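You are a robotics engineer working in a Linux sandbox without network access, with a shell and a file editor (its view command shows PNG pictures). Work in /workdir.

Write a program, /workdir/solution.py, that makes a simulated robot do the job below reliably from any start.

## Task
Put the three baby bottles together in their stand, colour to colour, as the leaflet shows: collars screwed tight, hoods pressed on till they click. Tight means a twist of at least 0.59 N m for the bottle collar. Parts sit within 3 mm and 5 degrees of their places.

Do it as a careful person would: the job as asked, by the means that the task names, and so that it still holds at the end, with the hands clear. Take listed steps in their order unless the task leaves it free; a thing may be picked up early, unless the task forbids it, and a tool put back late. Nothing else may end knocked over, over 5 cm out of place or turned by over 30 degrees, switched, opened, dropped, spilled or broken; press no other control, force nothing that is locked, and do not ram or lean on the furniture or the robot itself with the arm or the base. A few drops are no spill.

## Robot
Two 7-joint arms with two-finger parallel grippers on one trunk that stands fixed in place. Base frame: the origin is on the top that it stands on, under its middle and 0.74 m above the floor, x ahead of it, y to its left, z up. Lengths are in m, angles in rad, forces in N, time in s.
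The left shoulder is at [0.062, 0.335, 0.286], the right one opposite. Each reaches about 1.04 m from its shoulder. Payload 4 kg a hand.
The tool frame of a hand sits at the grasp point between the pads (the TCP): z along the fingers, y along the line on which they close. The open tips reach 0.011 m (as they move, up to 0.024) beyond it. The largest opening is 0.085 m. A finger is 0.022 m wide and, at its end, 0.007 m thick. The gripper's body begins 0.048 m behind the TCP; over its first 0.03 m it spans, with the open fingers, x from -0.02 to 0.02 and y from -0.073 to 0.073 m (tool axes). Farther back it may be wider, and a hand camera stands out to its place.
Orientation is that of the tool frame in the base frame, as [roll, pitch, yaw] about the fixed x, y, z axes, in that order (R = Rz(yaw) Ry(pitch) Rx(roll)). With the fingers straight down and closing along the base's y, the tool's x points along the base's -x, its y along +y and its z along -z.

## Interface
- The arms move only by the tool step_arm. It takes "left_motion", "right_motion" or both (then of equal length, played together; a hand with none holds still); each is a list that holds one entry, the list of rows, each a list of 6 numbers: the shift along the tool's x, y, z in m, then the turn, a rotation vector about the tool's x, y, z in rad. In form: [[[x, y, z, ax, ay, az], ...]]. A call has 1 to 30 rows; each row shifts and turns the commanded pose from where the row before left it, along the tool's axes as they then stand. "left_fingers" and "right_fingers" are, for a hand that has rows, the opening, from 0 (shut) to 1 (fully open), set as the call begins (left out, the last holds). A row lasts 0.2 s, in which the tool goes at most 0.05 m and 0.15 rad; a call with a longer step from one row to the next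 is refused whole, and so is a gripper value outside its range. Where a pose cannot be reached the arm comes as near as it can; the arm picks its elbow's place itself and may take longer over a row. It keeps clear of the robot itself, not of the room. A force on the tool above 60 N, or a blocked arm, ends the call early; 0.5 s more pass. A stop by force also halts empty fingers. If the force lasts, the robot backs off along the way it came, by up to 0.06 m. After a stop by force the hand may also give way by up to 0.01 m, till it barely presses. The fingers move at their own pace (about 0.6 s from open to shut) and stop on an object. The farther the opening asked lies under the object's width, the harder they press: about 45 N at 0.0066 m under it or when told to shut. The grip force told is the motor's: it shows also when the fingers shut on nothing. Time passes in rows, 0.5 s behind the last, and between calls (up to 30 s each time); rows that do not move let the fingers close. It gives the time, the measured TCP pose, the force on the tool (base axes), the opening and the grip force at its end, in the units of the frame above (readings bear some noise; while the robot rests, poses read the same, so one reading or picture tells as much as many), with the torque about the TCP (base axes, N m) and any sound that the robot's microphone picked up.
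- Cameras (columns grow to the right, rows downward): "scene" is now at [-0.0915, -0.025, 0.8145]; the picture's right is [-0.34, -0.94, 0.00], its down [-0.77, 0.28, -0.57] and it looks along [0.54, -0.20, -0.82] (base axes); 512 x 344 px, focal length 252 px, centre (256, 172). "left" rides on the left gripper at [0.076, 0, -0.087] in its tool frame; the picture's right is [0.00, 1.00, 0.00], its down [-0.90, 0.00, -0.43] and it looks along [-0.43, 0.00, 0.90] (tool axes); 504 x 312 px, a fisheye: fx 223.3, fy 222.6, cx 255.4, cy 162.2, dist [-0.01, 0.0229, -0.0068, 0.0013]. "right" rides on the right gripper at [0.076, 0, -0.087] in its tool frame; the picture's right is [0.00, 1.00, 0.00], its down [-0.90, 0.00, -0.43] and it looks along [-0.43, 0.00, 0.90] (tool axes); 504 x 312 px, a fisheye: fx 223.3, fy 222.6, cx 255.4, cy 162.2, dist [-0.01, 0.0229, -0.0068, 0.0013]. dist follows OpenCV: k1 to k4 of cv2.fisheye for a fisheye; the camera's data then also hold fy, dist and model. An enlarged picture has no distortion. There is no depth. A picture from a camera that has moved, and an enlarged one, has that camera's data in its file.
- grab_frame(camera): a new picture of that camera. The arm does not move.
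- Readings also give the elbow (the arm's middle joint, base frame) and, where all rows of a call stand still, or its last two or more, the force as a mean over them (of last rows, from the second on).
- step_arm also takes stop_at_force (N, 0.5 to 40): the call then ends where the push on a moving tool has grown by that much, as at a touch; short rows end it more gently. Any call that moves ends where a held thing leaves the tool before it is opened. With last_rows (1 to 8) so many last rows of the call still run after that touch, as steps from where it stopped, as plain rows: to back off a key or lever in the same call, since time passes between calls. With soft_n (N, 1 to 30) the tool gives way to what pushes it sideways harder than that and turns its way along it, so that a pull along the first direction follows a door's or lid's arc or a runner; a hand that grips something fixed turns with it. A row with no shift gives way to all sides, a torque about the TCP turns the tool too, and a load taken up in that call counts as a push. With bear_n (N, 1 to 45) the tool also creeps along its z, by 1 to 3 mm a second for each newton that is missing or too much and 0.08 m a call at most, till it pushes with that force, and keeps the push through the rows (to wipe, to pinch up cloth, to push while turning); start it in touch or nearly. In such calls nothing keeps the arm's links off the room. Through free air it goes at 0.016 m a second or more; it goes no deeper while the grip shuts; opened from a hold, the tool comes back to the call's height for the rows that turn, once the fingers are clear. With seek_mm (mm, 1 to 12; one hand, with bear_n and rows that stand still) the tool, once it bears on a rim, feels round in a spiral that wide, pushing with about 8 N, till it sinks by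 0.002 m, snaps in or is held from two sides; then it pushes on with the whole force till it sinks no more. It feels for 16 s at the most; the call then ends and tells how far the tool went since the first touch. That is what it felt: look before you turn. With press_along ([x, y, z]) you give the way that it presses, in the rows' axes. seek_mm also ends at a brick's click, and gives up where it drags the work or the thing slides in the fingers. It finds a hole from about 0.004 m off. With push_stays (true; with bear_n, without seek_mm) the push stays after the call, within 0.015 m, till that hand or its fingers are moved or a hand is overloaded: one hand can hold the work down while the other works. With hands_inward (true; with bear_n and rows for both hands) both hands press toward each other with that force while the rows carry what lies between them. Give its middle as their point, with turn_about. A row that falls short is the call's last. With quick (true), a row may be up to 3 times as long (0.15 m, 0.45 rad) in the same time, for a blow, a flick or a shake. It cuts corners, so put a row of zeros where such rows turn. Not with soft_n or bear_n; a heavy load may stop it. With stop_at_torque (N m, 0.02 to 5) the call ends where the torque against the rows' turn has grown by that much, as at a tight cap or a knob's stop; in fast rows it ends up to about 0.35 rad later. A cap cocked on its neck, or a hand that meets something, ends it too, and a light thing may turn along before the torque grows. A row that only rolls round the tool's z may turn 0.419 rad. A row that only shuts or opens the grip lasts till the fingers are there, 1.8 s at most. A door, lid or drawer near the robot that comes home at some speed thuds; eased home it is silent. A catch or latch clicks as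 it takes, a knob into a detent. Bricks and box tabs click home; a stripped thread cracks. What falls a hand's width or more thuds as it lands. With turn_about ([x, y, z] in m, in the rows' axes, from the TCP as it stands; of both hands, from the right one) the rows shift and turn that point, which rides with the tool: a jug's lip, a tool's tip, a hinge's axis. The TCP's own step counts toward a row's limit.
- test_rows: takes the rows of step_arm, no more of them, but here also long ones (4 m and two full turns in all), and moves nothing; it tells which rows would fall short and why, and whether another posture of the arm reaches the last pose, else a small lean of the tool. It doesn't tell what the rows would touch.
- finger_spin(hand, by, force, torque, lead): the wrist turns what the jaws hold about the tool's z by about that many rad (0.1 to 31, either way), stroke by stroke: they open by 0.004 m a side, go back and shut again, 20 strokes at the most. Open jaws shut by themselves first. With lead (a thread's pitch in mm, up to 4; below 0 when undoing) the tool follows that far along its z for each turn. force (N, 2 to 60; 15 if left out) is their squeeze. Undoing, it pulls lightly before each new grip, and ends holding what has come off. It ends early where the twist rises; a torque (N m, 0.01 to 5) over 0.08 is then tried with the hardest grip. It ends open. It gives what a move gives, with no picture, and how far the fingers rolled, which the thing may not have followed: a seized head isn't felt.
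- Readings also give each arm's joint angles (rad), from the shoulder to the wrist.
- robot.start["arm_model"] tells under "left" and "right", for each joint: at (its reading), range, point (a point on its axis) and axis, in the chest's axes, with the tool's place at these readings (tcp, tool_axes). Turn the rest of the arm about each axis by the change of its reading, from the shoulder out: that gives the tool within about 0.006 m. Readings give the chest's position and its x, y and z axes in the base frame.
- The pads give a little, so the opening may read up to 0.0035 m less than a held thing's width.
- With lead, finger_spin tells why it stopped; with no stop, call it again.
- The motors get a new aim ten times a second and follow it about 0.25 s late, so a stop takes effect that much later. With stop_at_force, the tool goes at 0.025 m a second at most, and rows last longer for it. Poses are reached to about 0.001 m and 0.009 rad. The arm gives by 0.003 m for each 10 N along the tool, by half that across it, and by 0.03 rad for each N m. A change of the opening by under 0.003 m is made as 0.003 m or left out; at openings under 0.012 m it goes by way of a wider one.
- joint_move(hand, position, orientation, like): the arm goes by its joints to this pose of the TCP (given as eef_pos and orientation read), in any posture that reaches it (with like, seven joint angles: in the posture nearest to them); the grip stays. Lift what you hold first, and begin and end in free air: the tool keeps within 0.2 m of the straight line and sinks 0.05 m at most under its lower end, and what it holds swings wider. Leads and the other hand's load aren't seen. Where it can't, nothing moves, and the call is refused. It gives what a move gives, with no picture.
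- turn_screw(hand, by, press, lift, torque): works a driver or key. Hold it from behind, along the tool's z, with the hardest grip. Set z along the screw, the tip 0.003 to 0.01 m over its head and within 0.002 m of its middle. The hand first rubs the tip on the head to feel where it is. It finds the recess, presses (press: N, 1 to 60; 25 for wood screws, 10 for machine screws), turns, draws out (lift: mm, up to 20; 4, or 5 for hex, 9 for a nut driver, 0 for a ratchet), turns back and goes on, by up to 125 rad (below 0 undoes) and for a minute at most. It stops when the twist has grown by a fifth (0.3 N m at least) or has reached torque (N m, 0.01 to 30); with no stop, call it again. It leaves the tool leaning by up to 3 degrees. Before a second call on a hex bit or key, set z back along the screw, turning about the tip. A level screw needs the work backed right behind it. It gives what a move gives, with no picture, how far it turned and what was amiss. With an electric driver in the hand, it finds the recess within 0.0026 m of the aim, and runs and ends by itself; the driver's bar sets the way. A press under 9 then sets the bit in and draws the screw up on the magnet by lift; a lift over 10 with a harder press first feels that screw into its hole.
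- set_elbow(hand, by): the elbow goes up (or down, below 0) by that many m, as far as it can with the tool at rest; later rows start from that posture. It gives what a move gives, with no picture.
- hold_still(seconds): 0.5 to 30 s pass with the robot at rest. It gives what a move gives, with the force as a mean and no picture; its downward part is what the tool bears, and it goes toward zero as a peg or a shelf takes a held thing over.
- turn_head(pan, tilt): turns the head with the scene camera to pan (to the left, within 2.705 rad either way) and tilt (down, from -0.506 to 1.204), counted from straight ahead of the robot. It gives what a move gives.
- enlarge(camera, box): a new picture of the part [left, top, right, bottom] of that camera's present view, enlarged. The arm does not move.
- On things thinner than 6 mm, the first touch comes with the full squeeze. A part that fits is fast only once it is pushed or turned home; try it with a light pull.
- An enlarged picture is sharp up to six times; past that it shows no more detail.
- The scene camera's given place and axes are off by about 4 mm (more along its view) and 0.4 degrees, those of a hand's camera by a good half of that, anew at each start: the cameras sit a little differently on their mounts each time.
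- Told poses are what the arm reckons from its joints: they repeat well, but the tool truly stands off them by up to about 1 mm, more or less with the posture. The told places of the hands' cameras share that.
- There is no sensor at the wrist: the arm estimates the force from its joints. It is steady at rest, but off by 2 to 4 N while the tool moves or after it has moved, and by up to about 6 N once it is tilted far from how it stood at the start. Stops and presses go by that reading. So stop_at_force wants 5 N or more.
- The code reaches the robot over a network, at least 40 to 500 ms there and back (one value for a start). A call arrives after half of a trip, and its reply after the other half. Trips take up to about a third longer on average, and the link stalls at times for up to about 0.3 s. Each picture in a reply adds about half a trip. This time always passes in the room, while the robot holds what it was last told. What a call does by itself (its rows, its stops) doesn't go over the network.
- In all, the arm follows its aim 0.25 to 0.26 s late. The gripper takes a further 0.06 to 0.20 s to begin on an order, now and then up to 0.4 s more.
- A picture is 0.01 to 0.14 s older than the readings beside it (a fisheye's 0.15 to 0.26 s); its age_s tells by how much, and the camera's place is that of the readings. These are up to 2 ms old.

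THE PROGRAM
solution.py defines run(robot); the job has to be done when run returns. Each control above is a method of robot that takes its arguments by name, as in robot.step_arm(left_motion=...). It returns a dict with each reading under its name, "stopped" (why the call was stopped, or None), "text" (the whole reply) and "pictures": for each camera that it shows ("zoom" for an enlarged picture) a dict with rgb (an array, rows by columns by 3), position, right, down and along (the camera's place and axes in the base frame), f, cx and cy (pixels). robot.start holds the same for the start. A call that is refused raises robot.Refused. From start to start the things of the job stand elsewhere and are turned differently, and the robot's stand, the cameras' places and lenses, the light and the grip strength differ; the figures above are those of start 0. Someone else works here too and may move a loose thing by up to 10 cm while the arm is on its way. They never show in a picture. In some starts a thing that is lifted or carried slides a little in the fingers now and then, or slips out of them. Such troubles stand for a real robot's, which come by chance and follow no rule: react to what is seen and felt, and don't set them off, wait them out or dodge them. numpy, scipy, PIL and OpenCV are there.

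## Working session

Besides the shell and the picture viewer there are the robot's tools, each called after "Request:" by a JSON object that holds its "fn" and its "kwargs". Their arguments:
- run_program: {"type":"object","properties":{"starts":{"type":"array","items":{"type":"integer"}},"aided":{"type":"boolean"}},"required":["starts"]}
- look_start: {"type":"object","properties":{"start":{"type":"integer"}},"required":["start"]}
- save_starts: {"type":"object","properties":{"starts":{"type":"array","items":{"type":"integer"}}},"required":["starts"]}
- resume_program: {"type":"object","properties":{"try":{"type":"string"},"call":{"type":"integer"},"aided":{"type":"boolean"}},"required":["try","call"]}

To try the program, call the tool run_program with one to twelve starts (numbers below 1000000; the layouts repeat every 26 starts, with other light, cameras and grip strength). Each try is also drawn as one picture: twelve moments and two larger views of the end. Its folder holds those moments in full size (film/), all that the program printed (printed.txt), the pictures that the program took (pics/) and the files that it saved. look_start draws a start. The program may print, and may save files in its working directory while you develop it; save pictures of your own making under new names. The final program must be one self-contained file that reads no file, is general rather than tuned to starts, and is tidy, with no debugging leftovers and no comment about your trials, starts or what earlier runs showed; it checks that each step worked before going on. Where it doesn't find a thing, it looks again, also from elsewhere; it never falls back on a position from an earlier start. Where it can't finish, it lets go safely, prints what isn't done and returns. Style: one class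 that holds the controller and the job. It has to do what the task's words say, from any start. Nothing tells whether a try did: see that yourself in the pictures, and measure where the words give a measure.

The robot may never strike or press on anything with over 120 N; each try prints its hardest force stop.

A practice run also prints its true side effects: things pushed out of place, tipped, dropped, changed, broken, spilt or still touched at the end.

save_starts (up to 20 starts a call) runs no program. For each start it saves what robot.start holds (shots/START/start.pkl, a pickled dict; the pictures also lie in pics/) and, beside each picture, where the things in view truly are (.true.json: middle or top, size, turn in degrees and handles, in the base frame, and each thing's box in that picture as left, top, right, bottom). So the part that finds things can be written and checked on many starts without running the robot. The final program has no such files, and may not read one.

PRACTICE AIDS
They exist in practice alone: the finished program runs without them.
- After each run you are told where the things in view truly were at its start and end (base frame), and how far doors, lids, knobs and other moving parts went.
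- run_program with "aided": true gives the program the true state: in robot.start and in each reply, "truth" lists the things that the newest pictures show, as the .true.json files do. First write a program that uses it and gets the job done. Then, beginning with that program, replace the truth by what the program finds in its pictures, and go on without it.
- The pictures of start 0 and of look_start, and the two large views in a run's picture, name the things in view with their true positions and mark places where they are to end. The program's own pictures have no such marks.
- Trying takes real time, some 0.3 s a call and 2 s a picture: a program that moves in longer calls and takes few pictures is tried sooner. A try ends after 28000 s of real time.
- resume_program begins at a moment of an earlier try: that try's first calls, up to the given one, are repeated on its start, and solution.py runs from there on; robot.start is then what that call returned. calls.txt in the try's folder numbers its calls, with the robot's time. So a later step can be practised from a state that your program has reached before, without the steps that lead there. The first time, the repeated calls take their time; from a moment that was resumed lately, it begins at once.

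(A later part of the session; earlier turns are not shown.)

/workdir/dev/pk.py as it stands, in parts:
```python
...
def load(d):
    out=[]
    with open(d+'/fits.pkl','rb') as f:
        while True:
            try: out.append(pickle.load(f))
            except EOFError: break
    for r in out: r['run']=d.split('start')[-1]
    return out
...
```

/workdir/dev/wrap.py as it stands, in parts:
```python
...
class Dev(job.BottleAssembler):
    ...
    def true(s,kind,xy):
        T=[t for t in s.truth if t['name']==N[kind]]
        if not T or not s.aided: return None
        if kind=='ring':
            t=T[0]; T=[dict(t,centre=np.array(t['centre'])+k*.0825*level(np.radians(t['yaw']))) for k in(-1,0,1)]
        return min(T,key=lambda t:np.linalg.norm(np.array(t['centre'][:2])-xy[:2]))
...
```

```bash
cd /workdir; cat > dev/mont.py <<'E'
import sys, glob, json
from PIL import Image, ImageDraw
d=sys.argv[1]; names=sys.argv[2:]
W=400;H=300;C=5
R=(len(names)+C-1)//C
im=Image.new('RGB',(W*C,H*R))
for i,n in enumerate(names):
    f=glob.glob(f'{d}/pics/{int(n):03d}_*.png')[0]
    a=Image.open(f).convert('RGB'); a.thumbnail((W,H))
    im.paste(a,((i%C)*W,(i//C)*H)); ImageDraw.Draw(im).text(((i%C)*W+4,(i//C)*H+4),n,fill=(255,255,0))
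im.save('dev/mont.png')
E
python dev/mont.py runs/048_start553 23 24 25 26 107 108 109 110 112 113 115 116 118 119 120 122 124 139 145 186; for n in 023 088 107 112 118 124 139 186; do python - <<E
import json
j=json.load(open('runs/048_start553/pics/${n}_zoom.json'))
print('$n',{k:([round(x,3) for x in v] if isinstance(v,list) else v) for k,v in j.items() if k in ('position','along','f')})
E
done
```

```text
023 {'position': [0.46, 0.31, 0.509], 'along': [-0.386, 0.027, -0.922], 'f': 222.7}
088 {'position': [0.943, 0.334, 0.266], 'along': [0.563, 0.001, -0.827], 'f': 924.2}
107 {'position': [0.418, 0.156, 0.51], 'along': [-0.346, 0.172, -0.922], 'f': 222.7}
112 {'position': [0.481, 0.117, 0.532], 'along': [0.046, -0.022, -0.999], 'f': 222.7}
118 {'position': [0.455, 0.402, 0.509], 'along': [-0.377, -0.066, -0.924], 'f': 222.7}
124 {'position': [0.212, 0.605, 0.201], 'along': [-0.114, -0.568, -0.815], 'f': 350.8}
139 {'position': [0.498, 0.35, 0.164], 'along': [0.59, -0.574, -0.568], 'f': 418.7}
186 {'position': [0.429, -0.285, 0.236], 'along': [0.483, -0.105, -0.869], 'f': 525.7}
```

View /workdir/dev/mont.png

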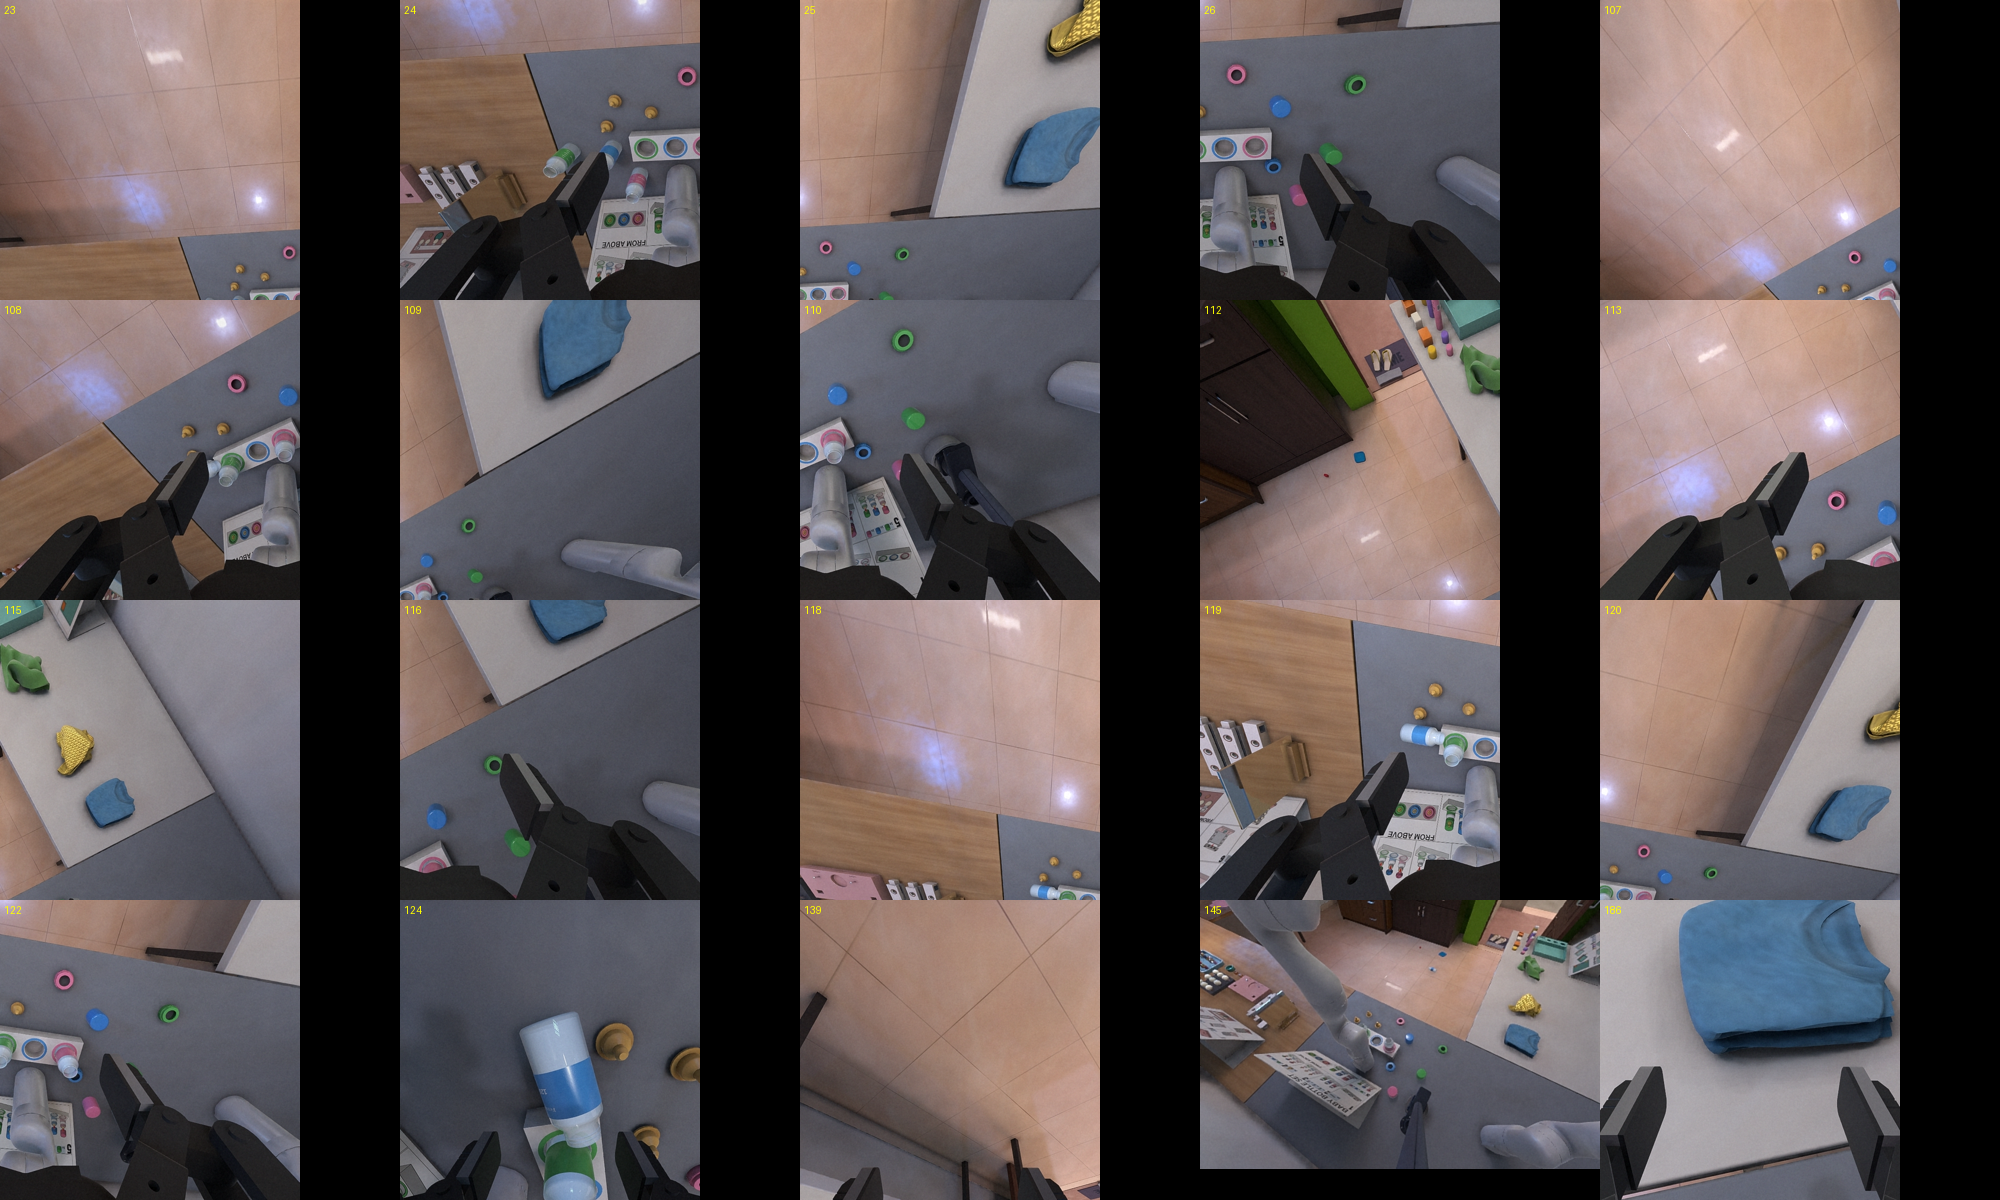

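```bash
cd /workdir; ls dev | tr '\n' ' '; echo; ls runs | tr '\n' ' ' | fold -w 200; echo; ls shots | tr '\n' ' '; echo; ls shots/7 shots/7/pics 2>/dev/null; sed -n 686,724p job.py; cat dev/build.py
```

```text
__pycache__ build.py core.py data.py drop.py fitpics.py handpics.py inject.py job_v1.py job_v2.py job_v3.py job_v4.py job_v5.py job_v6.py job_v7.py job_v8.py jobold.py lib.py m553.png mont.png mont.py pic.py pk.py pr.sh shim.py t1.py t_aside.py t_col0.py t_col1.py t_det.py t_edge0.py t_edge1.py t_edge2.py t_edge3.py t_elb2.py t_elbow.py t_follow.py t_gauge.py t_hood.py t_id.py t_leaf.py t_out.py t_out2.py t_out3.py t_plan.py t_reg.py t_rescue.py t_show.py t_slide.py t_took.py t_z.py tight.py tile.py tl.sh v.png vis.py wrap.py 
003_start6 004_start8 005_start8 006_start8 007_start8 008_start8 009_start8 010_start8 011_start8 012_start8 013_start8 014_start8 015_start8 016_start8 017_start11 017_start7 018_start26 018_start27
 018_start28 018_start29 018_start30 018_start31 018_start32 018_start33 018_start34 018_start35 018_start36 018_start37 019_start38 019_start39 019_start40 019_start41 019_start42 019_start43 019_sta
rt44 020_start45 021_start45 021_start46 022_start45 022_start47 022_start48 022_start49 022_start50 022_start51 023_start53 023_start55 023_start59 023_start62 023_start66 023_start68 023_start72 023
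_start76 024_start45 024_start72 025_start47 025_start68 025_start97 025_start98 026_start104 026_start106 026_start108 026_start109 026_start110 026_start112 030_start201 030_start202 030_start203 03
0_start204 031_start104 031_start106 031_start108 031_start243 031_start245 031_start246 031_start247 031_start249 031_start251 031_start252 032_start201 032_start202 033_start313 033_start315 033_sta
rt317 033_start318 033_start319 033_start320 033_start322 033_start326 033_start328 033_start331 033_start332 033_start333 035_start332 036_start332 037_start401 037_start402 037_start403 037_start404
 038_start411 038_start412 038_start413 038_start414 039_start520 039_start521 039_start522 039_start523 039_start524 039_start525 039_start526 039_start527 039_start528 039_start529 039_start530 039_
start531 040_start532 040_start533 040_start534 040_start535 040_start536 040_start537 040_start538 040_start539 040_start540 040_start541 040_start542 040_start543 041_start542 042_start542 043_start
542 045_start542 046_start542 047_start542 048_start544 048_start545 048_start546 048_start547 048_start548 048_start549 048_start550 048_start551 048_start552 048_start553 048_start554 048_start555 
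0 1 10 1000 1001 1002 1003 1004 1005 1006 1007 1008 1009 1010 1011 1012 1013 1014 1015 1016 1017 1018 1019 1020 1021 1022 1023 1024 1025 1026 1027 1028 1029 1030 1031 1032 1033 1034 1035 1036 1037 1038 1039 1040 1041 1042 1043 1044 1045 1046 1047 1048 1049 1050 1051 1052 1053 1054 1055 1056 1057 106 108 11 12 13 14 15 16 17 18 19 2 20 21 22 23 24 25 3 332 4 5 542 6 7 8 9 
shots/7:
pics
start.pkl

shots/7/pics:
000_left.json
000_left.png
000_left.true.json
000_right.json
000_right.png
000_right.true.json
000_scene.json
000_scene.png
000_scene.true.json
    def effort(self, hand, part, opening, rise, tilts=TILTS):
        """The yaws that suit a part, and for each tilt and yaw how awkward it is to hold and lift it.

        After setbacks the costs are shuffled a little, so that other ways get tried."""
        bearing = self.bearing(hand, middle_of(part))
        rolls, skews = ROLLS, 0
        if abs(part.axis[2]) < .9:
            sides, skews = grid([0, np.pi], [0, -.2, .2, -.4, .4]).T
            rolls = wrap(heading_of(part) + part.grip.turn - bearing + sides + skews)
        tilt, roll = np.meshgrid(tilts, rolls, indexing='ij')
        point = grip_point(part, bearing + roll, tilt)
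        reach, gap = np.min([self.leeway(hand, point + z * UP, bearing + roll, tilt, opening, part)
                             for z in (0, rise)], axis=0)
        cost = (3 * abs(tilt) - tilt * (tilt < 0) + .1 * roll ** 2 + 60 * skews ** 2
                + CRAMPED * (np.minimum(reach, gap) < 0) + 1000 * np.maximum(-gap, 0)
                + 3 * np.maximum(1 - gap / .025, 0) ** 2 + 1.5 * np.maximum(1 - reach / .025, 0) ** 2
                + .5 * np.clip(self.setbacks - 1, 0, 3) * self.dice.random(tilt.shape))
        return bearing + rolls, np.where((reach > -.006) & (gap > -part.grip.brush), cost, np.inf)

    def switch_cost(self, hand):
        return .6 * (hand != self.hand) + .6 * (hand not in self.mount_errors)

    def plan(self, part, seat):
        """The easiest arm, tilt and yaws that take a part from where it stands to a seat."""
        grip = GRIPS[part.kind]
        plans = []
        for hand in HANDS:
            takes, take = self.effort(hand, part, grip.around, .13 if part.kind == 'bottle' else .08)
            gives, give = self.effort(hand, seat, grip.width + .012, .13 if part.kind == 'bottle' else .07)
            plans += [Thing(cost=a.min() + b.min() + self.switch_cost(hand), hand=hand, tilt=tilt,
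                            take=takes[a.argmin()], give=gives[b.argmin()]) for tilt, a, b in zip(TILTS, take, give)]
        return min(plans, key=lambda p: p.cost)

    def plan_aside(self, part, seat):
        """The easiest way to stand a part on a free spot, or else to lay it there so that a second move can."""
        opening, turns = GRIPS[part.kind].around + .004, WIDE_TILTS - WIDE_TILTS[:, None]

        def turning(lean, goal):
            """For each tilt to take a part with and each to put it down with: the cost of missing the lean aimed at."""
"""self-contained logging build of job.py as solution.py"""
import re
j=open('/workdir/job.py').read(); w=open('/workdir/dev/wrap.py').read(); i=open('/workdir/dev/inject.py').read()
w=w.replace("sys.path.insert(0,'/workdir')\nimport job\nfrom job import *\nfrom inject import INJECT\n",i).replace('job.match=match_','match=match_').replace('job.','')
open('/workdir/solution.py','w').write(j+'\n\n'+w)
import os; os.system("sed -i \"s/print(f'Beginning the step anew: {trouble}.')/pass/\" /workdir/solution.py")
```

```bash
cd /workdir; cat dev/wrap.py; echo ------; cat dev/inject.py; echo -----; cat dev/t_det.py; echo ----; cat dev/lib.py | head -60; echo ----; cat dev/data.py | head -40; echo; cat dev/shim.py | head -40; head -c 900 shots/7/pics/000_scene.true.json
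```

```text
"""dev wrapper: logs everything to log.txt, compares with truth, saves fits, injects faults"""
import sys,pickle,time,traceback,os
sys.path.insert(0,'/workdir')
import job
from job import *
from inject import INJECT
np.set_printoptions(precision=4,suppress=True,linewidth=200)
N={'bottle':'baby bottle','teat':'bottle teat','dome':'bottle teat','collar':'bottle collar','hood':'bottle hood','ring':'bottle stand'}
def mm(v,d=1): return '('+' '.join('%.*f'%(d,x*1000) for x in np.ravel(v))+')'
def ff(v,d=0): return '('+' '.join('%.*f'%(d,x) for x in np.ravel(v))+')'
LAST={}
def bare(t): return Thing(**{**vars(t),'grip':None})
_match=job.match
def match_(view,colour,model,start,hidden=(),*a,**k):
    r=_match(view,colour,model,start,hidden,*a,**k); LAST.update(view=view,hidden=hidden,fit=r,score=r.score); return r
job.match=match_
def desc(t): return '%s %s%s'%(t.colour[0],t.kind,mm(middle_of(t)[:2],0))+('' if upright(t) else ' lean%d h%d'%(np.degrees(np.arccos(t.axis[2])),np.degrees(heading_of(t))))
class Dev(job.BottleAssembler):
    def __init__(s,robot):
        s.f=open('log.txt','w'); s.n=0; s.truth=robot.start.get('truth') or []; s.aided=bool(s.truth); s.k=0; s.t0=time.time(); s.notes=[]
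        s.inj=list(INJECT.get(int(os.getcwd().split('start')[-1].split('_')[0]),[]))
        if robot.start['t']>0:
            now=robot.start; n=os.getcwd().split('start')[-1].split('_')[0]
            super().__init__(Thing(Refused=robot.Refused,start=pickle.load(open('/workdir/shots/%s/start.pkl'%n,'rb')))); s.robot=robot; s.now.update(now); s.inj=[]
            st=RESUME[int(n)]; s.unparked=[]; s.hand=st['hand']; s.holes={c:np.array([*h,34])/1e3 for c,h in st['holes'].items()}
            s.fitted={c:list(KINDS[:k]) for c,k in st['fitted'].items()}; s.fallen=set(st['fallen']); s.setbacks=1; s.stop=st.get('stop')
            s.fast={(k,c) for c in COLOURS for k in s.fitted[c][2:]}; s.turned={c:12.*(len(s.fitted[c])>2) for c in COLOURS}
            s.places=[np.array([*p,0]) for p in st['places']]
        else: super().__init__(robot)
    def log(s,*a): print(*a,file=s.f,flush=True)
    def due(s,*key):
        for i in s.inj:
            if i[:len(key)]==key: s.inj.remove(i); s.log('== INJECT',i); return i
    def call(s,name,**k):
        s.n+=1
        r=super().call(name,**k)
        if r.get('truth'): s.truth=r['truth']
        h=s.hand or k.get('hand')
        if name in('step_arm','joint_move') and h:
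            o=' '.join('%s=%.3g'%(a.split('_')[-1][:4] if a!='bear_n' else 'bear',b*(85 if 'fing' in a else 1)) for a,b in k.items() if isinstance(b,(int,float)))
            rows=k.get(h+'_motion',[[]])[0]
            extra=[l[:90] for l in r['text'].split('\n') if not l.startswith(('t:','left_','right_','chest','head','stops so')) and 'joints allow' not in l and l.strip()]
            p,R=s.pose(h)
            with open('elbow.txt','a') as g: print(s.n,name[0],h,*np.round(np.r_[s.shoulders[h],p,R.ravel(),r[h+'_elbow'],r[h+'_joint angles']],4),file=g)
            s.log('  #%d %s%d %s p%s y%.2f t%.2f F%s T%s w%.1f g%.0f'%(s.n,name[0]+h[0],len(rows),o,mm(p),np.arctan2(R[0,1],-R[1,1]),np.arctan2(R[2,0],-R[2,2]),ff(r[h+'_wrist_force']),ff(r[h+'_ft_torque'],2),r[h+'_gripper_width']*1000,r[h+'_finger_force']),*extra)
        return r
    def true(s,kind,xy):
        T=[t for t in s.truth if t['name']==N[kind]]
        if not T or not s.aided: return None
        if kind=='ring':
            t=T[0]; T=[dict(t,centre=np.array(t['centre'])+k*.0825*level(np.radians(t['yaw']))) for k in(-1,0,1)]
        return min(T,key=lambda t:np.linalg.norm(np.array(t['centre'][:2])-xy[:2]))
    def show(s,tag,things,score,shown,extra='',was=None):
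        top=things[-1]; t=s.true(top.kind,middle_of(top)); view=LAST['view']
        s.log('  FIT%d@%d %s %s s%.2f v%.2f'%(s.k,s.n,tag,desc(top),score,shown),'' if t is None else 'err%s dz%.1f tilt%s'%(mm(middle_of(top)[:2]-t['centre'][:2]),(top.foot[2]-t['foot_top_z'][0])*1000,t['tilt']),extra)
        v={k:view[k] for k in('position','right','down','along','f','cx','cy')}; v['png']=cv2.imencode('.jpg',view['rgb'],[1,97,cv2.IMWRITE_JPEG_SAMPLING_FACTOR,cv2.IMWRITE_JPEG_SAMPLING_FACTOR_444])[1]
        with open('fits.pkl','ab') as f: pickle.dump(dict(tag=tag,n=s.n,i=s.k,view=v,hidden=LAST['hidden'],things=[bare(t) for t in things],score=score,shown=shown,truth=s.truth,pose=s.pose(),cal=s.hand in s.mount_errors,was=was and bare(was),opening=s.opening()),f)
        s.k+=1
    def locate(s,things):
        fit=super().locate(things); s.show('loc',fit.things,fit.score,fit.shown,'e%.2f'%fit.sharpness); return fit
    def gauge(s):
        if s.held.kind=='bottle': return
        lifted=s.held.seen_at is not None; was=s.in_hand(*s.pose()); super().gauge(); now=s.in_hand(*s.pose()); d=now.foot-was.foot
        s.show('slid' if lifted else 'took',[now],LAST['score'],LAST['fit'].shown,'d'+mm(d)+' x'+mm(LAST['fit'].x),was)
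        if lifted and abs(d[2])>.0025: s.notes.append('%s slid %.0f'%(was.kind,d[2]*1000))
    def calibrate(s):
        s.log('== calibrate',s.hand)
        try: super().calibrate()
        finally: s.log('  mount',mm(s.mount_errors.get(s.hand,np.zeros(1))))
    def state(s,xy,r=.04):
        if s.aided: s.log('  TRUE',' '.join('%s%s y%d t%d z%s;'%(t['name'].split()[-1],mm(t['centre'][:2],0),t['yaw'],t['tilt'],t['foot_top_z'][0]) for t in s.truth if np.linalg.norm(np.array(t['centre'][:2])-xy[:2])<r or 'stand' in t['name']))
    def search(s):
        super().search(); s.log('== search',s.all_found(),'leaflet',s.leaflet,'holes',{c:mm(h[:2],0) for c,h in s.holes.items()})
        s.log('    ','; '.join('%s %.2f %s'%(desc(p),p.score,(lambda t:'' if t is None else 'e%.0f'%(np.linalg.norm(middle_of(p)[:2]-t['centre'][:2])*1000))(s.true(p.kind,middle_of(p)))) for p in s.loose()))
    def rel(s,foot):
        if not s.aided: return s.log('  REL')
        s.call('enlarge',camera=s.hand,box=[150,60,350,260]); a,b=s.true('collar',foot),s.true('bottle',foot)
        s.log('  REL',a and b and (a['yaw']-b['yaw'])%360,'bottle',b and b['yaw'])
    def tighten(s,foot,plan,press,torque):
        s.rel(foot); s.log('== tighten',press,'tilt %.2f'%plan.tilt); r=super().tighten(foot,plan,press,torque); s.log('  tight',r); s.rel(foot)
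        s.proofs+='+' if r else '-'
        return r
    def screw(s,colour):
        s.proofs=''; s.log('== screw',colour)
        try: super().screw(colour)
        finally: s.notes.append(s.proofs)
    def view_hole(s,colour,*a,**k):
        try: return super().view_hole(colour,*a,**k)
        finally: s.state(s.holes[colour],.03)
    def put(s,colour,yaw,tilt):
        s.log('== put',s.held.kind,colour,'%.2f %.2f'%(yaw,tilt)); kind=s.held.kind
        i=s.due('drop',kind)
        if i: s.rise(i[2]); s.play([STILL]*3,GRIPS[kind].width+.006)
        i=s.due('lay',kind)
        if i:
            spot,y,t=s.held.place; s.held.place=(spot,y,t+i[2]); s.set_down(); raise RuntimeError('laid')
        i=s.due('stand',kind)
        if i: s.holes={c:h+i[2] for c,h in s.holes.items()}
        s.off=s.due('off',kind)
        return super().put(colour,yaw,tilt)
    def slip(s):
        s.play([STILL]*3,GRIPS[s.held.kind].width+.006); raise RuntimeError('injected slip')
    def aim_at_hole(s,colour,hover,yaw,tilt,opening=None):
        r=super().aim_at_hole(colour,hover,yaw,tilt,opening)
        i=s.held and s.due('pocket',s.held.kind)
        if i:
            mid,line=s.stand(); way=line if (mid-r)@line>-.01 else -line; side=np.cross(line,UP); side*=np.sign(side@(s.shoulders[s.hand]-mid))*np.sign(i[3])
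            s.glide(s.pose()[0]+(r+way*i[2]+side*abs(i[3])-s.held_foot())*[1,1,0]); p=s.pose()[0]; y,t=s.stance()[1:]
            dz=np.arange(0,.2,.005); g=s.leeway(s.hand,p-dz[:,None]*UP,y+0*dz,t+0*dz,s.opening()+.008,carrying=True)[1]
            s.lower(dz[max(np.argmax(g<.002)-1,1)]); s.play([STILL]*3,GRIPS[s.held.kind].width+.006); s.rise(.1); raise RuntimeError('injected')
        i=s.held and s.due('slip',s.held.kind)
        if i:
            s.glide(s.pose()[0]+(r-s.held_foot())*[1,1,0]+i[2]*level(yaw+i[3])); s.slip()
        return r
    def align(s,spot):
        super().align(spot)
        if getattr(s,'off',None):
            o,s.off=s.off,None; s.glide(s.pose()[0]+o[2]*level(s.stance()[1]),within=.002); s.play([STILL]*2,GRIPS[s.held.kind].width+.008)
    def undone(s):
        stop=getattr(s,'stop',None) or STOP.get(int(os.getcwd().split('start')[-1].split('_')[0]))
        return [] if stop and not s.unsure and not s.inj and all(stop in f for f in s.fitted.values()) else super().undone()
    def plan_rescue(s,part):
        p=super().plan_rescue(part); s.notes.append('rescue'); s.log('== rescue plan %.1f'%p.cost,*([mm([p.grip.width,p.grip.shift],0),'turn%.1f tilt%.2f'%(p.grip.turn,p.tilt)] if p.cost<1e9 else [])); return p
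    def advance(s):
        try: return super().advance()
        except Exception as e:
            s.log('== recover',repr(e)); s.notes.append('%s@%d'%(str(e)[:24],s.n)); raise
    def run(s):
        try: super().run()
        except BaseException:
            s.log(traceback.format_exc()); print(traceback.format_exc()[-300:])
        finally: print('real %.0fs'%(time.time()-s.t0),s.notes)
def logged(name):
    def f(s,*a,**k):
        s.log('==',name,*[desc(x) if hasattr(x,'foot') else np.round(x,2) if isinstance(x,float) else x for x in a if not isinstance(x,np.ndarray)])
        return getattr(job.BottleAssembler,name)(s,*a,**k)
    setattr(Dev,name,f)
for n in ('confirm','snap','survey','look_from','set_down','set_aside','review','go_ready'): logged(n)
def run(robot): Dev(robot).run()
------
INJECT={
 201:[('slip','teat',.015,0.),('slip','collar',.022,1.),('slip','hood',.025,2.)],
 202:[('slip','bottle',.02,1.),('slip','teat',.008,2.),('slip','hood',.01,0.)],
 203:[('off','hood',.007),('off','collar',.005),('off','teat',.005),('stand','bottle',np.array([.05,.04,0]))],
 204:[('drop','hood',.03),('drop','hood',.08),('drop','collar',.09),('drop','teat',.06)],
}

INJECT.update({
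 401:[('pocket','teat',.04,.03),('pocket','teat',.04,-.035),('pocket','teat',.02,.05),('pocket','teat',.04,.02)],
 402:[('pocket','teat',.04,-.03),('pocket','teat',.035,.04),('pocket','teat',.0,.05),('pocket','collar',.04,.03),('pocket','collar',.04,-.035),('pocket','collar',.01,.055)],
 403:[('pocket','teat',.04,.025),('pocket','teat',.04,-.02),('pocket','hood',.04,.03),('pocket','hood',.04,-.035),('pocket','hood',.01,.055)],
 404:[('pocket','bottle',.03,.04),('pocket','bottle',.0,-.05),('pocket','teat',.04,.01),('pocket','teat',.04,-.028)],
})
INJECT.update({
 411:[('pocket','teat',.04,.02),('pocket','collar',.04,.03),('pocket','hood',.04,.03)],
 412:[('pocket','teat',.04,-.028),('pocket','collar',.04,-.035),('pocket','hood',.04,-.035)],
 413:[('pocket','teat',.04,.01),('pocket','collar',.01,.05),('pocket','hood',.01,.05)],
 414:[('pocket','teat',.03,.04),('pocket','collar',.04,.028),('pocket','hood',.03,.042)],
})
STOP={401:'teat',404:'teat',542:'bottle'}
RESUME={332:dict(hand='left',holes={'pink':(608,497),'blue':(553,436),'green':(499,374)},fitted=dict(pink=2,blue=2,green=1),fallen=[('teat','amber')],stop='teat',
  places=[(.669,.261),(.551,.08),(.62,.348),(.756,.39),(.72,.567),(.544,.273),(.471,.239),(.238,.357),(.343,.059),(.393,.139),(.359,.223),(.613,.142),(.555,.436)])}
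-----
import sys,time; sys.path.insert(0,'/workdir/dev')
from data import load
from vis import *
import pickle
D=load(); out={}
N={'baby bottle':'bottle','bottle teat':'teat','bottle collar':'collar','bottle hood':'hood'}
for s,d in D.items():
    T=[(N[t['name']],np.array(t['centre'][:2])) for t in d['truth'] if t['name'] in N]
    st=[t for t in d['truth'] if 'stand' in t['name']][0]; y=np.radians(st['yaw'])
    T+=[('ring',np.array(st['centre'][:2])+k*.081*np.array([np.cos(y),np.sin(y)])) for k in (-1,0,1)]
    t0=time.time(); R=[]
    for i,v in enumerate(d['scene']+d['wrist']):
        for f in sightings(v):
            e=[(np.linalg.norm(f.x-p),k,j) for j,(k,p) in enumerate(T)]; e,k,j=min(e)
            R.append((i,f.kind,f.colour,f.x,f.score,f.gain,f.shown,f.area,e,k,j))
    out[s]=R
    best=[max([r[4] for r in R if r[10]==j and r[1]==T[j][0] and r[8]<.015 and r[6]>.7]+[0]) for j in range(15)]
    wrong=sorted([(round(r[4],2),r[1],r[9] if r[8]<.04 else '-',r[0]) for r in R if r[6]>.7 and not(r[1]==r[9] and r[8]<.02)],reverse=True)[:4]
    print(s,'%.1fs'%(time.time()-t0),len(R),'worst true',sorted([(round(b,2),T[j][0]) for j,b in enumerate(best)])[:3],'wrong',wrong)
pickle.dump(out,open('/tmp/det.pkl','wb'))
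----
import numpy as np, time
from scipy.spatial.transform import Rotation as Rot
np.set_printoptions(precision=4, suppress=True, linewidth=160)
def down(yaw=0., tilt=0., head=0.):
    """fingers down; the camera side (tool x) points to azimuth yaw+pi; leaning so fingers point toward azimuth head by tilt"""
    R=Rot.from_euler('z',yaw).as_matrix()@np.diag([-1.,1,-1])
    ax=np.array([np.sin(head),-np.cos(head),0])
    return Rot.from_rotvec(ax*tilt).as_matrix()@R
class D:
    def __init__(s,robot,verbose=True):
        s.r=robot; s.last=dict(robot.start); s.truth=robot.start.get('truth'); s.v=verbose; s.cmd={}
    def call(s,name,show=False,**k):
        t=time.time()
        o=getattr(s.r,name)(**k)
        s.last.update(o)
        if o.get('truth'): s.truth=o['truth']
        if show: print('>>',name,{a:b for a,b in k.items() if 'motion' not in a},'real %.1f'%(time.time()-t),list(o.get('pictures',{})),'\n',o['text'])
        return o
    def pose(s,h):
        return np.array(s.last[h+'_eef_pos']),Rot.from_euler('xyz',s.last[h+'_orientation']).as_matrix()
    def brief(s,h,tag=''):
        L=s.last
        print(tag,h,'t',L['t'],'p',L[h+'_eef_pos'],'o',L[h+'_orientation'],'F',L[h+'_wrist_force'],'T',L[h+'_ft_torque'],'w',L[h+'_gripper_width'],'gf',L[h+'_finger_force'],[l[:170] for l in L['text'].split('\n') if not l.startswith(('t:','left_','right_','chest','head')) and 'joints allow' not in l] or '')
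    def rows(s,p0,R0,p,R,step=.04,rstep=.14):
        rv=Rot.from_matrix(R0.T@R).as_rotvec()
        n=max(1,int(np.ceil(max(np.linalg.norm(p-p0)/step,np.linalg.norm(rv)/rstep))))
        out=[];Rc=R0
        for i in range(n):
            out.append([*(Rc.T@(p-p0)/n),*(rv/n)]); Rc=Rc@Rot.from_rotvec(rv/n).as_matrix()
        return [[float(x) for x in r] for r in out]
    def move(s,h,p,R=None,step=.04,f=None,show=False,tag='move',hold=0,q=False,**k):
        p0,R0=s.cmd.get(h) or s.pose(h); p=np.array(p,float); R=R0 if R is None else R
        rows=s.rows(p0,R0,p,R,step)+[[0]*6]*hold
        if f is not None: k[h+'_fingers']=float(min(1,f/.085))
        for i in range(0,len(rows),30):
            o=s.call('step_arm',show=show,**{h+'_motion':[rows[i:i+30]]},**k)
            if o['stopped']: break
        s.cmd[h]=(p,R)
        if o['stopped'] or 'out of reach' in o['text'] or 'bear_n' in k or 'soft_n' in k: s.cmd[h]=None
        if s.v and not (q and s.cmd[h]): s.brief(h,tag+' '+str(p))
        return o
    def grip(s,h,w,n=1,**k):
        o=s.call('step_arm',**{h+'_motion':[[[0]*6]*n],h+'_fingers':float(min(1,w/.085))},**k)
        if s.v: s.brief(h,'grip %.4f'%w)
        return o
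    def things(s,name):
        T=s.truth['things'] if isinstance(s.truth,dict) else s.truth
        return [t for t in T if name in t['name']]
    def jm(s,h,p,R,like=None):
        k={} if like is None else {'like':[float(x) for x in like]}
        o=s.call('joint_move',hand=h,position=[float(x) for x in p],orientation=Rot.from_matrix(R).as_euler('xyz').tolist(),**k)
        s.cmd[h]=(np.array(p,float),R)
        if s.v: s.brief(h,'jm')
        return o
    def near(s,xy,r=.04,cam='scene',st=False):
        s.call('grab_frame',camera=cam)
        for t in s.things(''):
            if np.hypot(t['centre'][0]-xy[0],t['centre'][1]-xy[1])<r or ('stand' in t['name'] and st): print('    ',t['name'],t['centre'],t['yaw'],t['tilt'],t['foot_top_z'])
    def zoom(s,p,half=.06):
        c=s.call('grab_frame',camera='scene')['pictures']['scene']
----
import pickle,glob,numpy as np
def load():
    out={}
    for f in sorted(glob.glob('/workdir/runs/01[89]_start*/data.pkl')+glob.glob('/workdir/runs/020_start*/data.pkl')):
        out[int(f.split('start')[1].split('/')[0])]=pickle.load(open(f,'rb'))
    return out
def project(pic,P):
    v=(np.asarray(P)-pic['position'])@np.array([pic['right'],pic['down'],pic['along']]).T
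    if pic.get('model')=='fisheye':
        r=np.hypot(v[...,0],v[...,1])+1e-9; t=np.arctan2(r,v[...,2]); k=pic['dist']
        s=t*(1+k[0]*t**2+k[1]*t**4+k[2]*t**6+k[3]*t**8)/r
    else: s=1/np.maximum(v[...,2],1e-3)
    return np.stack([pic['cx']+pic['f']*v[...,0]*s,pic['cy']+pic.get('fy',pic['f'])*v[...,1]*s],-1)

import sys; sys.path.insert(0,'/workdir/dev')
from wrap import run as go
def run(robot): go(robot)
{"time_s": 0.0, "things": [{"name": "bottle stand", "centre": [0.185, 0.34, 0.017], "size": [0.25, 0.08, 0.034], "yaw": 90.0, "tilt": 0, "foot_top_z": [0.0, 0.034], "box": [216, 134, 263, 178]}, {"name": "baby bottle", "centre": [0.079, 0.459, 0.055], "size": [0.05, 0.05, 0.109], "yaw": 63.0, "tilt": 0, "foot_top_z": [0.0, 0.109], "box": [189, 156, 198, 167]}, {"name": "bottle teat", "centre": [0.282, 0.4, 0.021], "size": [0.034, 0.034, 0.041], "yaw": 109.0, "tilt": 0, "foot_top_z": [0.0, 0.041], "box": [232, 130, 240, 138]}, {"name": "baby bottle", "centre": [0.178, 0.525, 0.055], "size": [0.05, 0.05, 0.109], "yaw": -71.0, "tilt": 0, "foot_top_z": [0.0, 0.109]}, {"name": "bottle teat", "centre": [0.319, 0.493, 0.021], "size": [0.034, 0.034, 0.041], "yaw": 60.0, "tilt": 0, "foot_top_z": [0.0, 0.041], "box": [221, 116, 229, 124]}, {"name": "baby bottle", "centre": [0.175, 0.652, 0.055], "
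```

```bash
cd /workdir; for d in runs/0[2-4]*; do echo -n "$(basename $d):$(ls $d/pics 2>/dev/null | grep -c png) "; done | fold -w 200; echo; cat runs/048_start553/pics/011_zoom.json; echo; cat runs/048_start553/pics/024_zoom.json; echo; python - <<'E'
import json,numpy as np
D=[];NN=[];X=[]
for s in range(26):
    T={}
    for c in('scene','left','right'):
        for t in json.load(open(f'shots/{s}/pics/000_{c}.true.json'))['things']: T[(t['name'],tuple(t['centre']))]=t
    T=list(T.values()); st=[t for t in T if 'stand' in t['name']][0]
    P=np.array([t['centre'][:2] for t in T if t['name'] in('baby bottle','bottle teat','bottle collar','bottle hood')])
    d=np.linalg.norm(P-st['centre'][:2],axis=1); Q=np.vstack([P,[st['centre'][:2]]])
    nn=np.sort(np.linalg.norm(P[:,None]-Q,axis=-1),axis=1)[:,1]
    print(s,len(P),'far %.2f'%d.max(),'nn %.2f'%nn.max(),'frommedian %.2f'%np.linalg.norm(P-np.median(Q,axis=0),axis=1).max(),[t['name'] for t in T if 'bottle' not in t['name']])
E
```

```text
020_start45:48 021_start45:34 021_start46:74 022_start45:92 022_start47:147 022_start48:109 022_start49:103 022_start50:103 022_start51:126 023_start53:108 023_start55:108 023_start59:112 023_start62:
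99 023_start66:104 023_start68:108 023_start72:107 023_start76:113 024_start45:69 024_start72:59 025_start47:104 025_start68:104 025_start97:111 025_start98:147 026_start104:123 026_start106:598 026_s
tart108:608 026_start109:94 026_start110:84 026_start112:83 030_start201:375 030_start202:186 030_start203:383 030_start204:185 031_start104:123 031_start106:98 031_start108:98 031_start243:98 031_sta
rt245:97 031_start246:96 031_start247:95 031_start249:101 031_start251:111 031_start252:105 032_start201:499 032_start202:169 033_start313:84 033_start315:82 033_start317:82 033_start318:82 033_start3
19:138 033_start320:84 033_start322:104 033_start326:84 033_start328:131 033_start331:84 033_start332:1398 033_start333:105 035_start332:15 036_start332:56 037_start401:372 037_start402:285 037_start4
03:461 037_start404:1652 038_start411:148 038_start412:184 038_start413:143 038_start414:177 039_start520:82 039_start521:84 039_start522:94 039_start523:96 039_start524:96 039_start525:80 039_start52
6:84 039_start527:97 039_start528:83 039_start529:105 039_start530:87 039_start531:99 040_start532:78 040_start533:84 040_start534:83 040_start535:77 040_start536:81 040_start537:77 040_start538:91 04
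0_start539:78 040_start540:101 040_start541:83 040_start542:130 040_start543:89 041_start542:4 042_start542:2 043_start542:28 045_start542:3 046_start542:7 047_start542:9 048_start544:87 048_start545:
83 048_start546:84 048_start547:95 048_start548:82 048_start549:82 048_start550:96 048_start551:81 048_start552:84 048_start553:419 048_start554:95 048_start555:93 
{"position": [-0.1022, 0.0339, 0.808], "right": [0.5052, -0.863, 0.0], "down": [-0.7488, -0.4384, -0.4971], "along": [0.429, 0.2512, -0.8677], "f": 516.4, "cx": 642.5, "cy": 431.7, "age_s": 0.088}
{"position": [0.4602, 0.3104, 0.509], "right": [-0.0585, -0.9983, -0.0046], "down": [-0.9206, 0.0522, 0.3869], "along": [-0.386, 0.0269, -0.9221], "f": 327.5, "cx": 469.8, "cy": 206.9, "age_s": 0.187}
0 12 far 0.38 nn 0.16 frommedian 0.34 []
1 12 far 0.33 nn 0.14 frommedian 0.33 ['mirror pane']
2 12 far 0.36 nn 0.14 frommedian 0.35 ['mirror pane']
3 12 far 0.49 nn 0.20 frommedian 0.38 ['mirror pane']
4 12 far 0.34 nn 0.18 frommedian 0.37 []
5 12 far 0.39 nn 0.13 frommedian 0.34 []
6 12 far 0.36 nn 0.12 frommedian 0.37 ['mirror pane']
7 12 far 0.36 nn 0.19 frommedian 0.36 []
8 12 far 0.43 nn 0.23 frommedian 0.36 []
9 12 far 0.35 nn 0.16 frommedian 0.41 []
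10 12 far 0.56 nn 0.21 frommedian 0.43 []
11 12 far 0.59 nn 0.19 frommedian 0.38 []
12 12 far 0.40 nn 0.17 frommedian 0.45 []
13 12 far 0.34 nn 0.11 frommedian 0.33 ['mirror pane', 'slotted block']
14 12 far 0.38 nn 0.21 frommedian 0.38 []
15 12 far 0.37 nn 0.18 frommedian 0.37 []
16 12 far 0.36 nn 0.15 frommedian 0.41 []
17 12 far 0.35 nn 0.17 frommedian 0.35 []
18 12 far 0.40 nn 0.17 frommedian 0.37 []
19 12 far 0.36 nn 0.15 frommedian 0.35 []
20 12 far 0.43 nn 0.18 frommedian 0.35 []
21 12 far 0.37 nn 0.14 frommedian 0.37 ['mirror pane']
22 12 far 0.40 nn 0.13 frommedian 0.38 []
23 12 far 0.44 nn 0.18 frommedian 0.41 []
24 12 far 0.41 nn 0.17 frommedian 0.34 ['mirror pane', 'slotted block']
25 12 far 0.32 nn 0.16 frommedian 0.32 []
```

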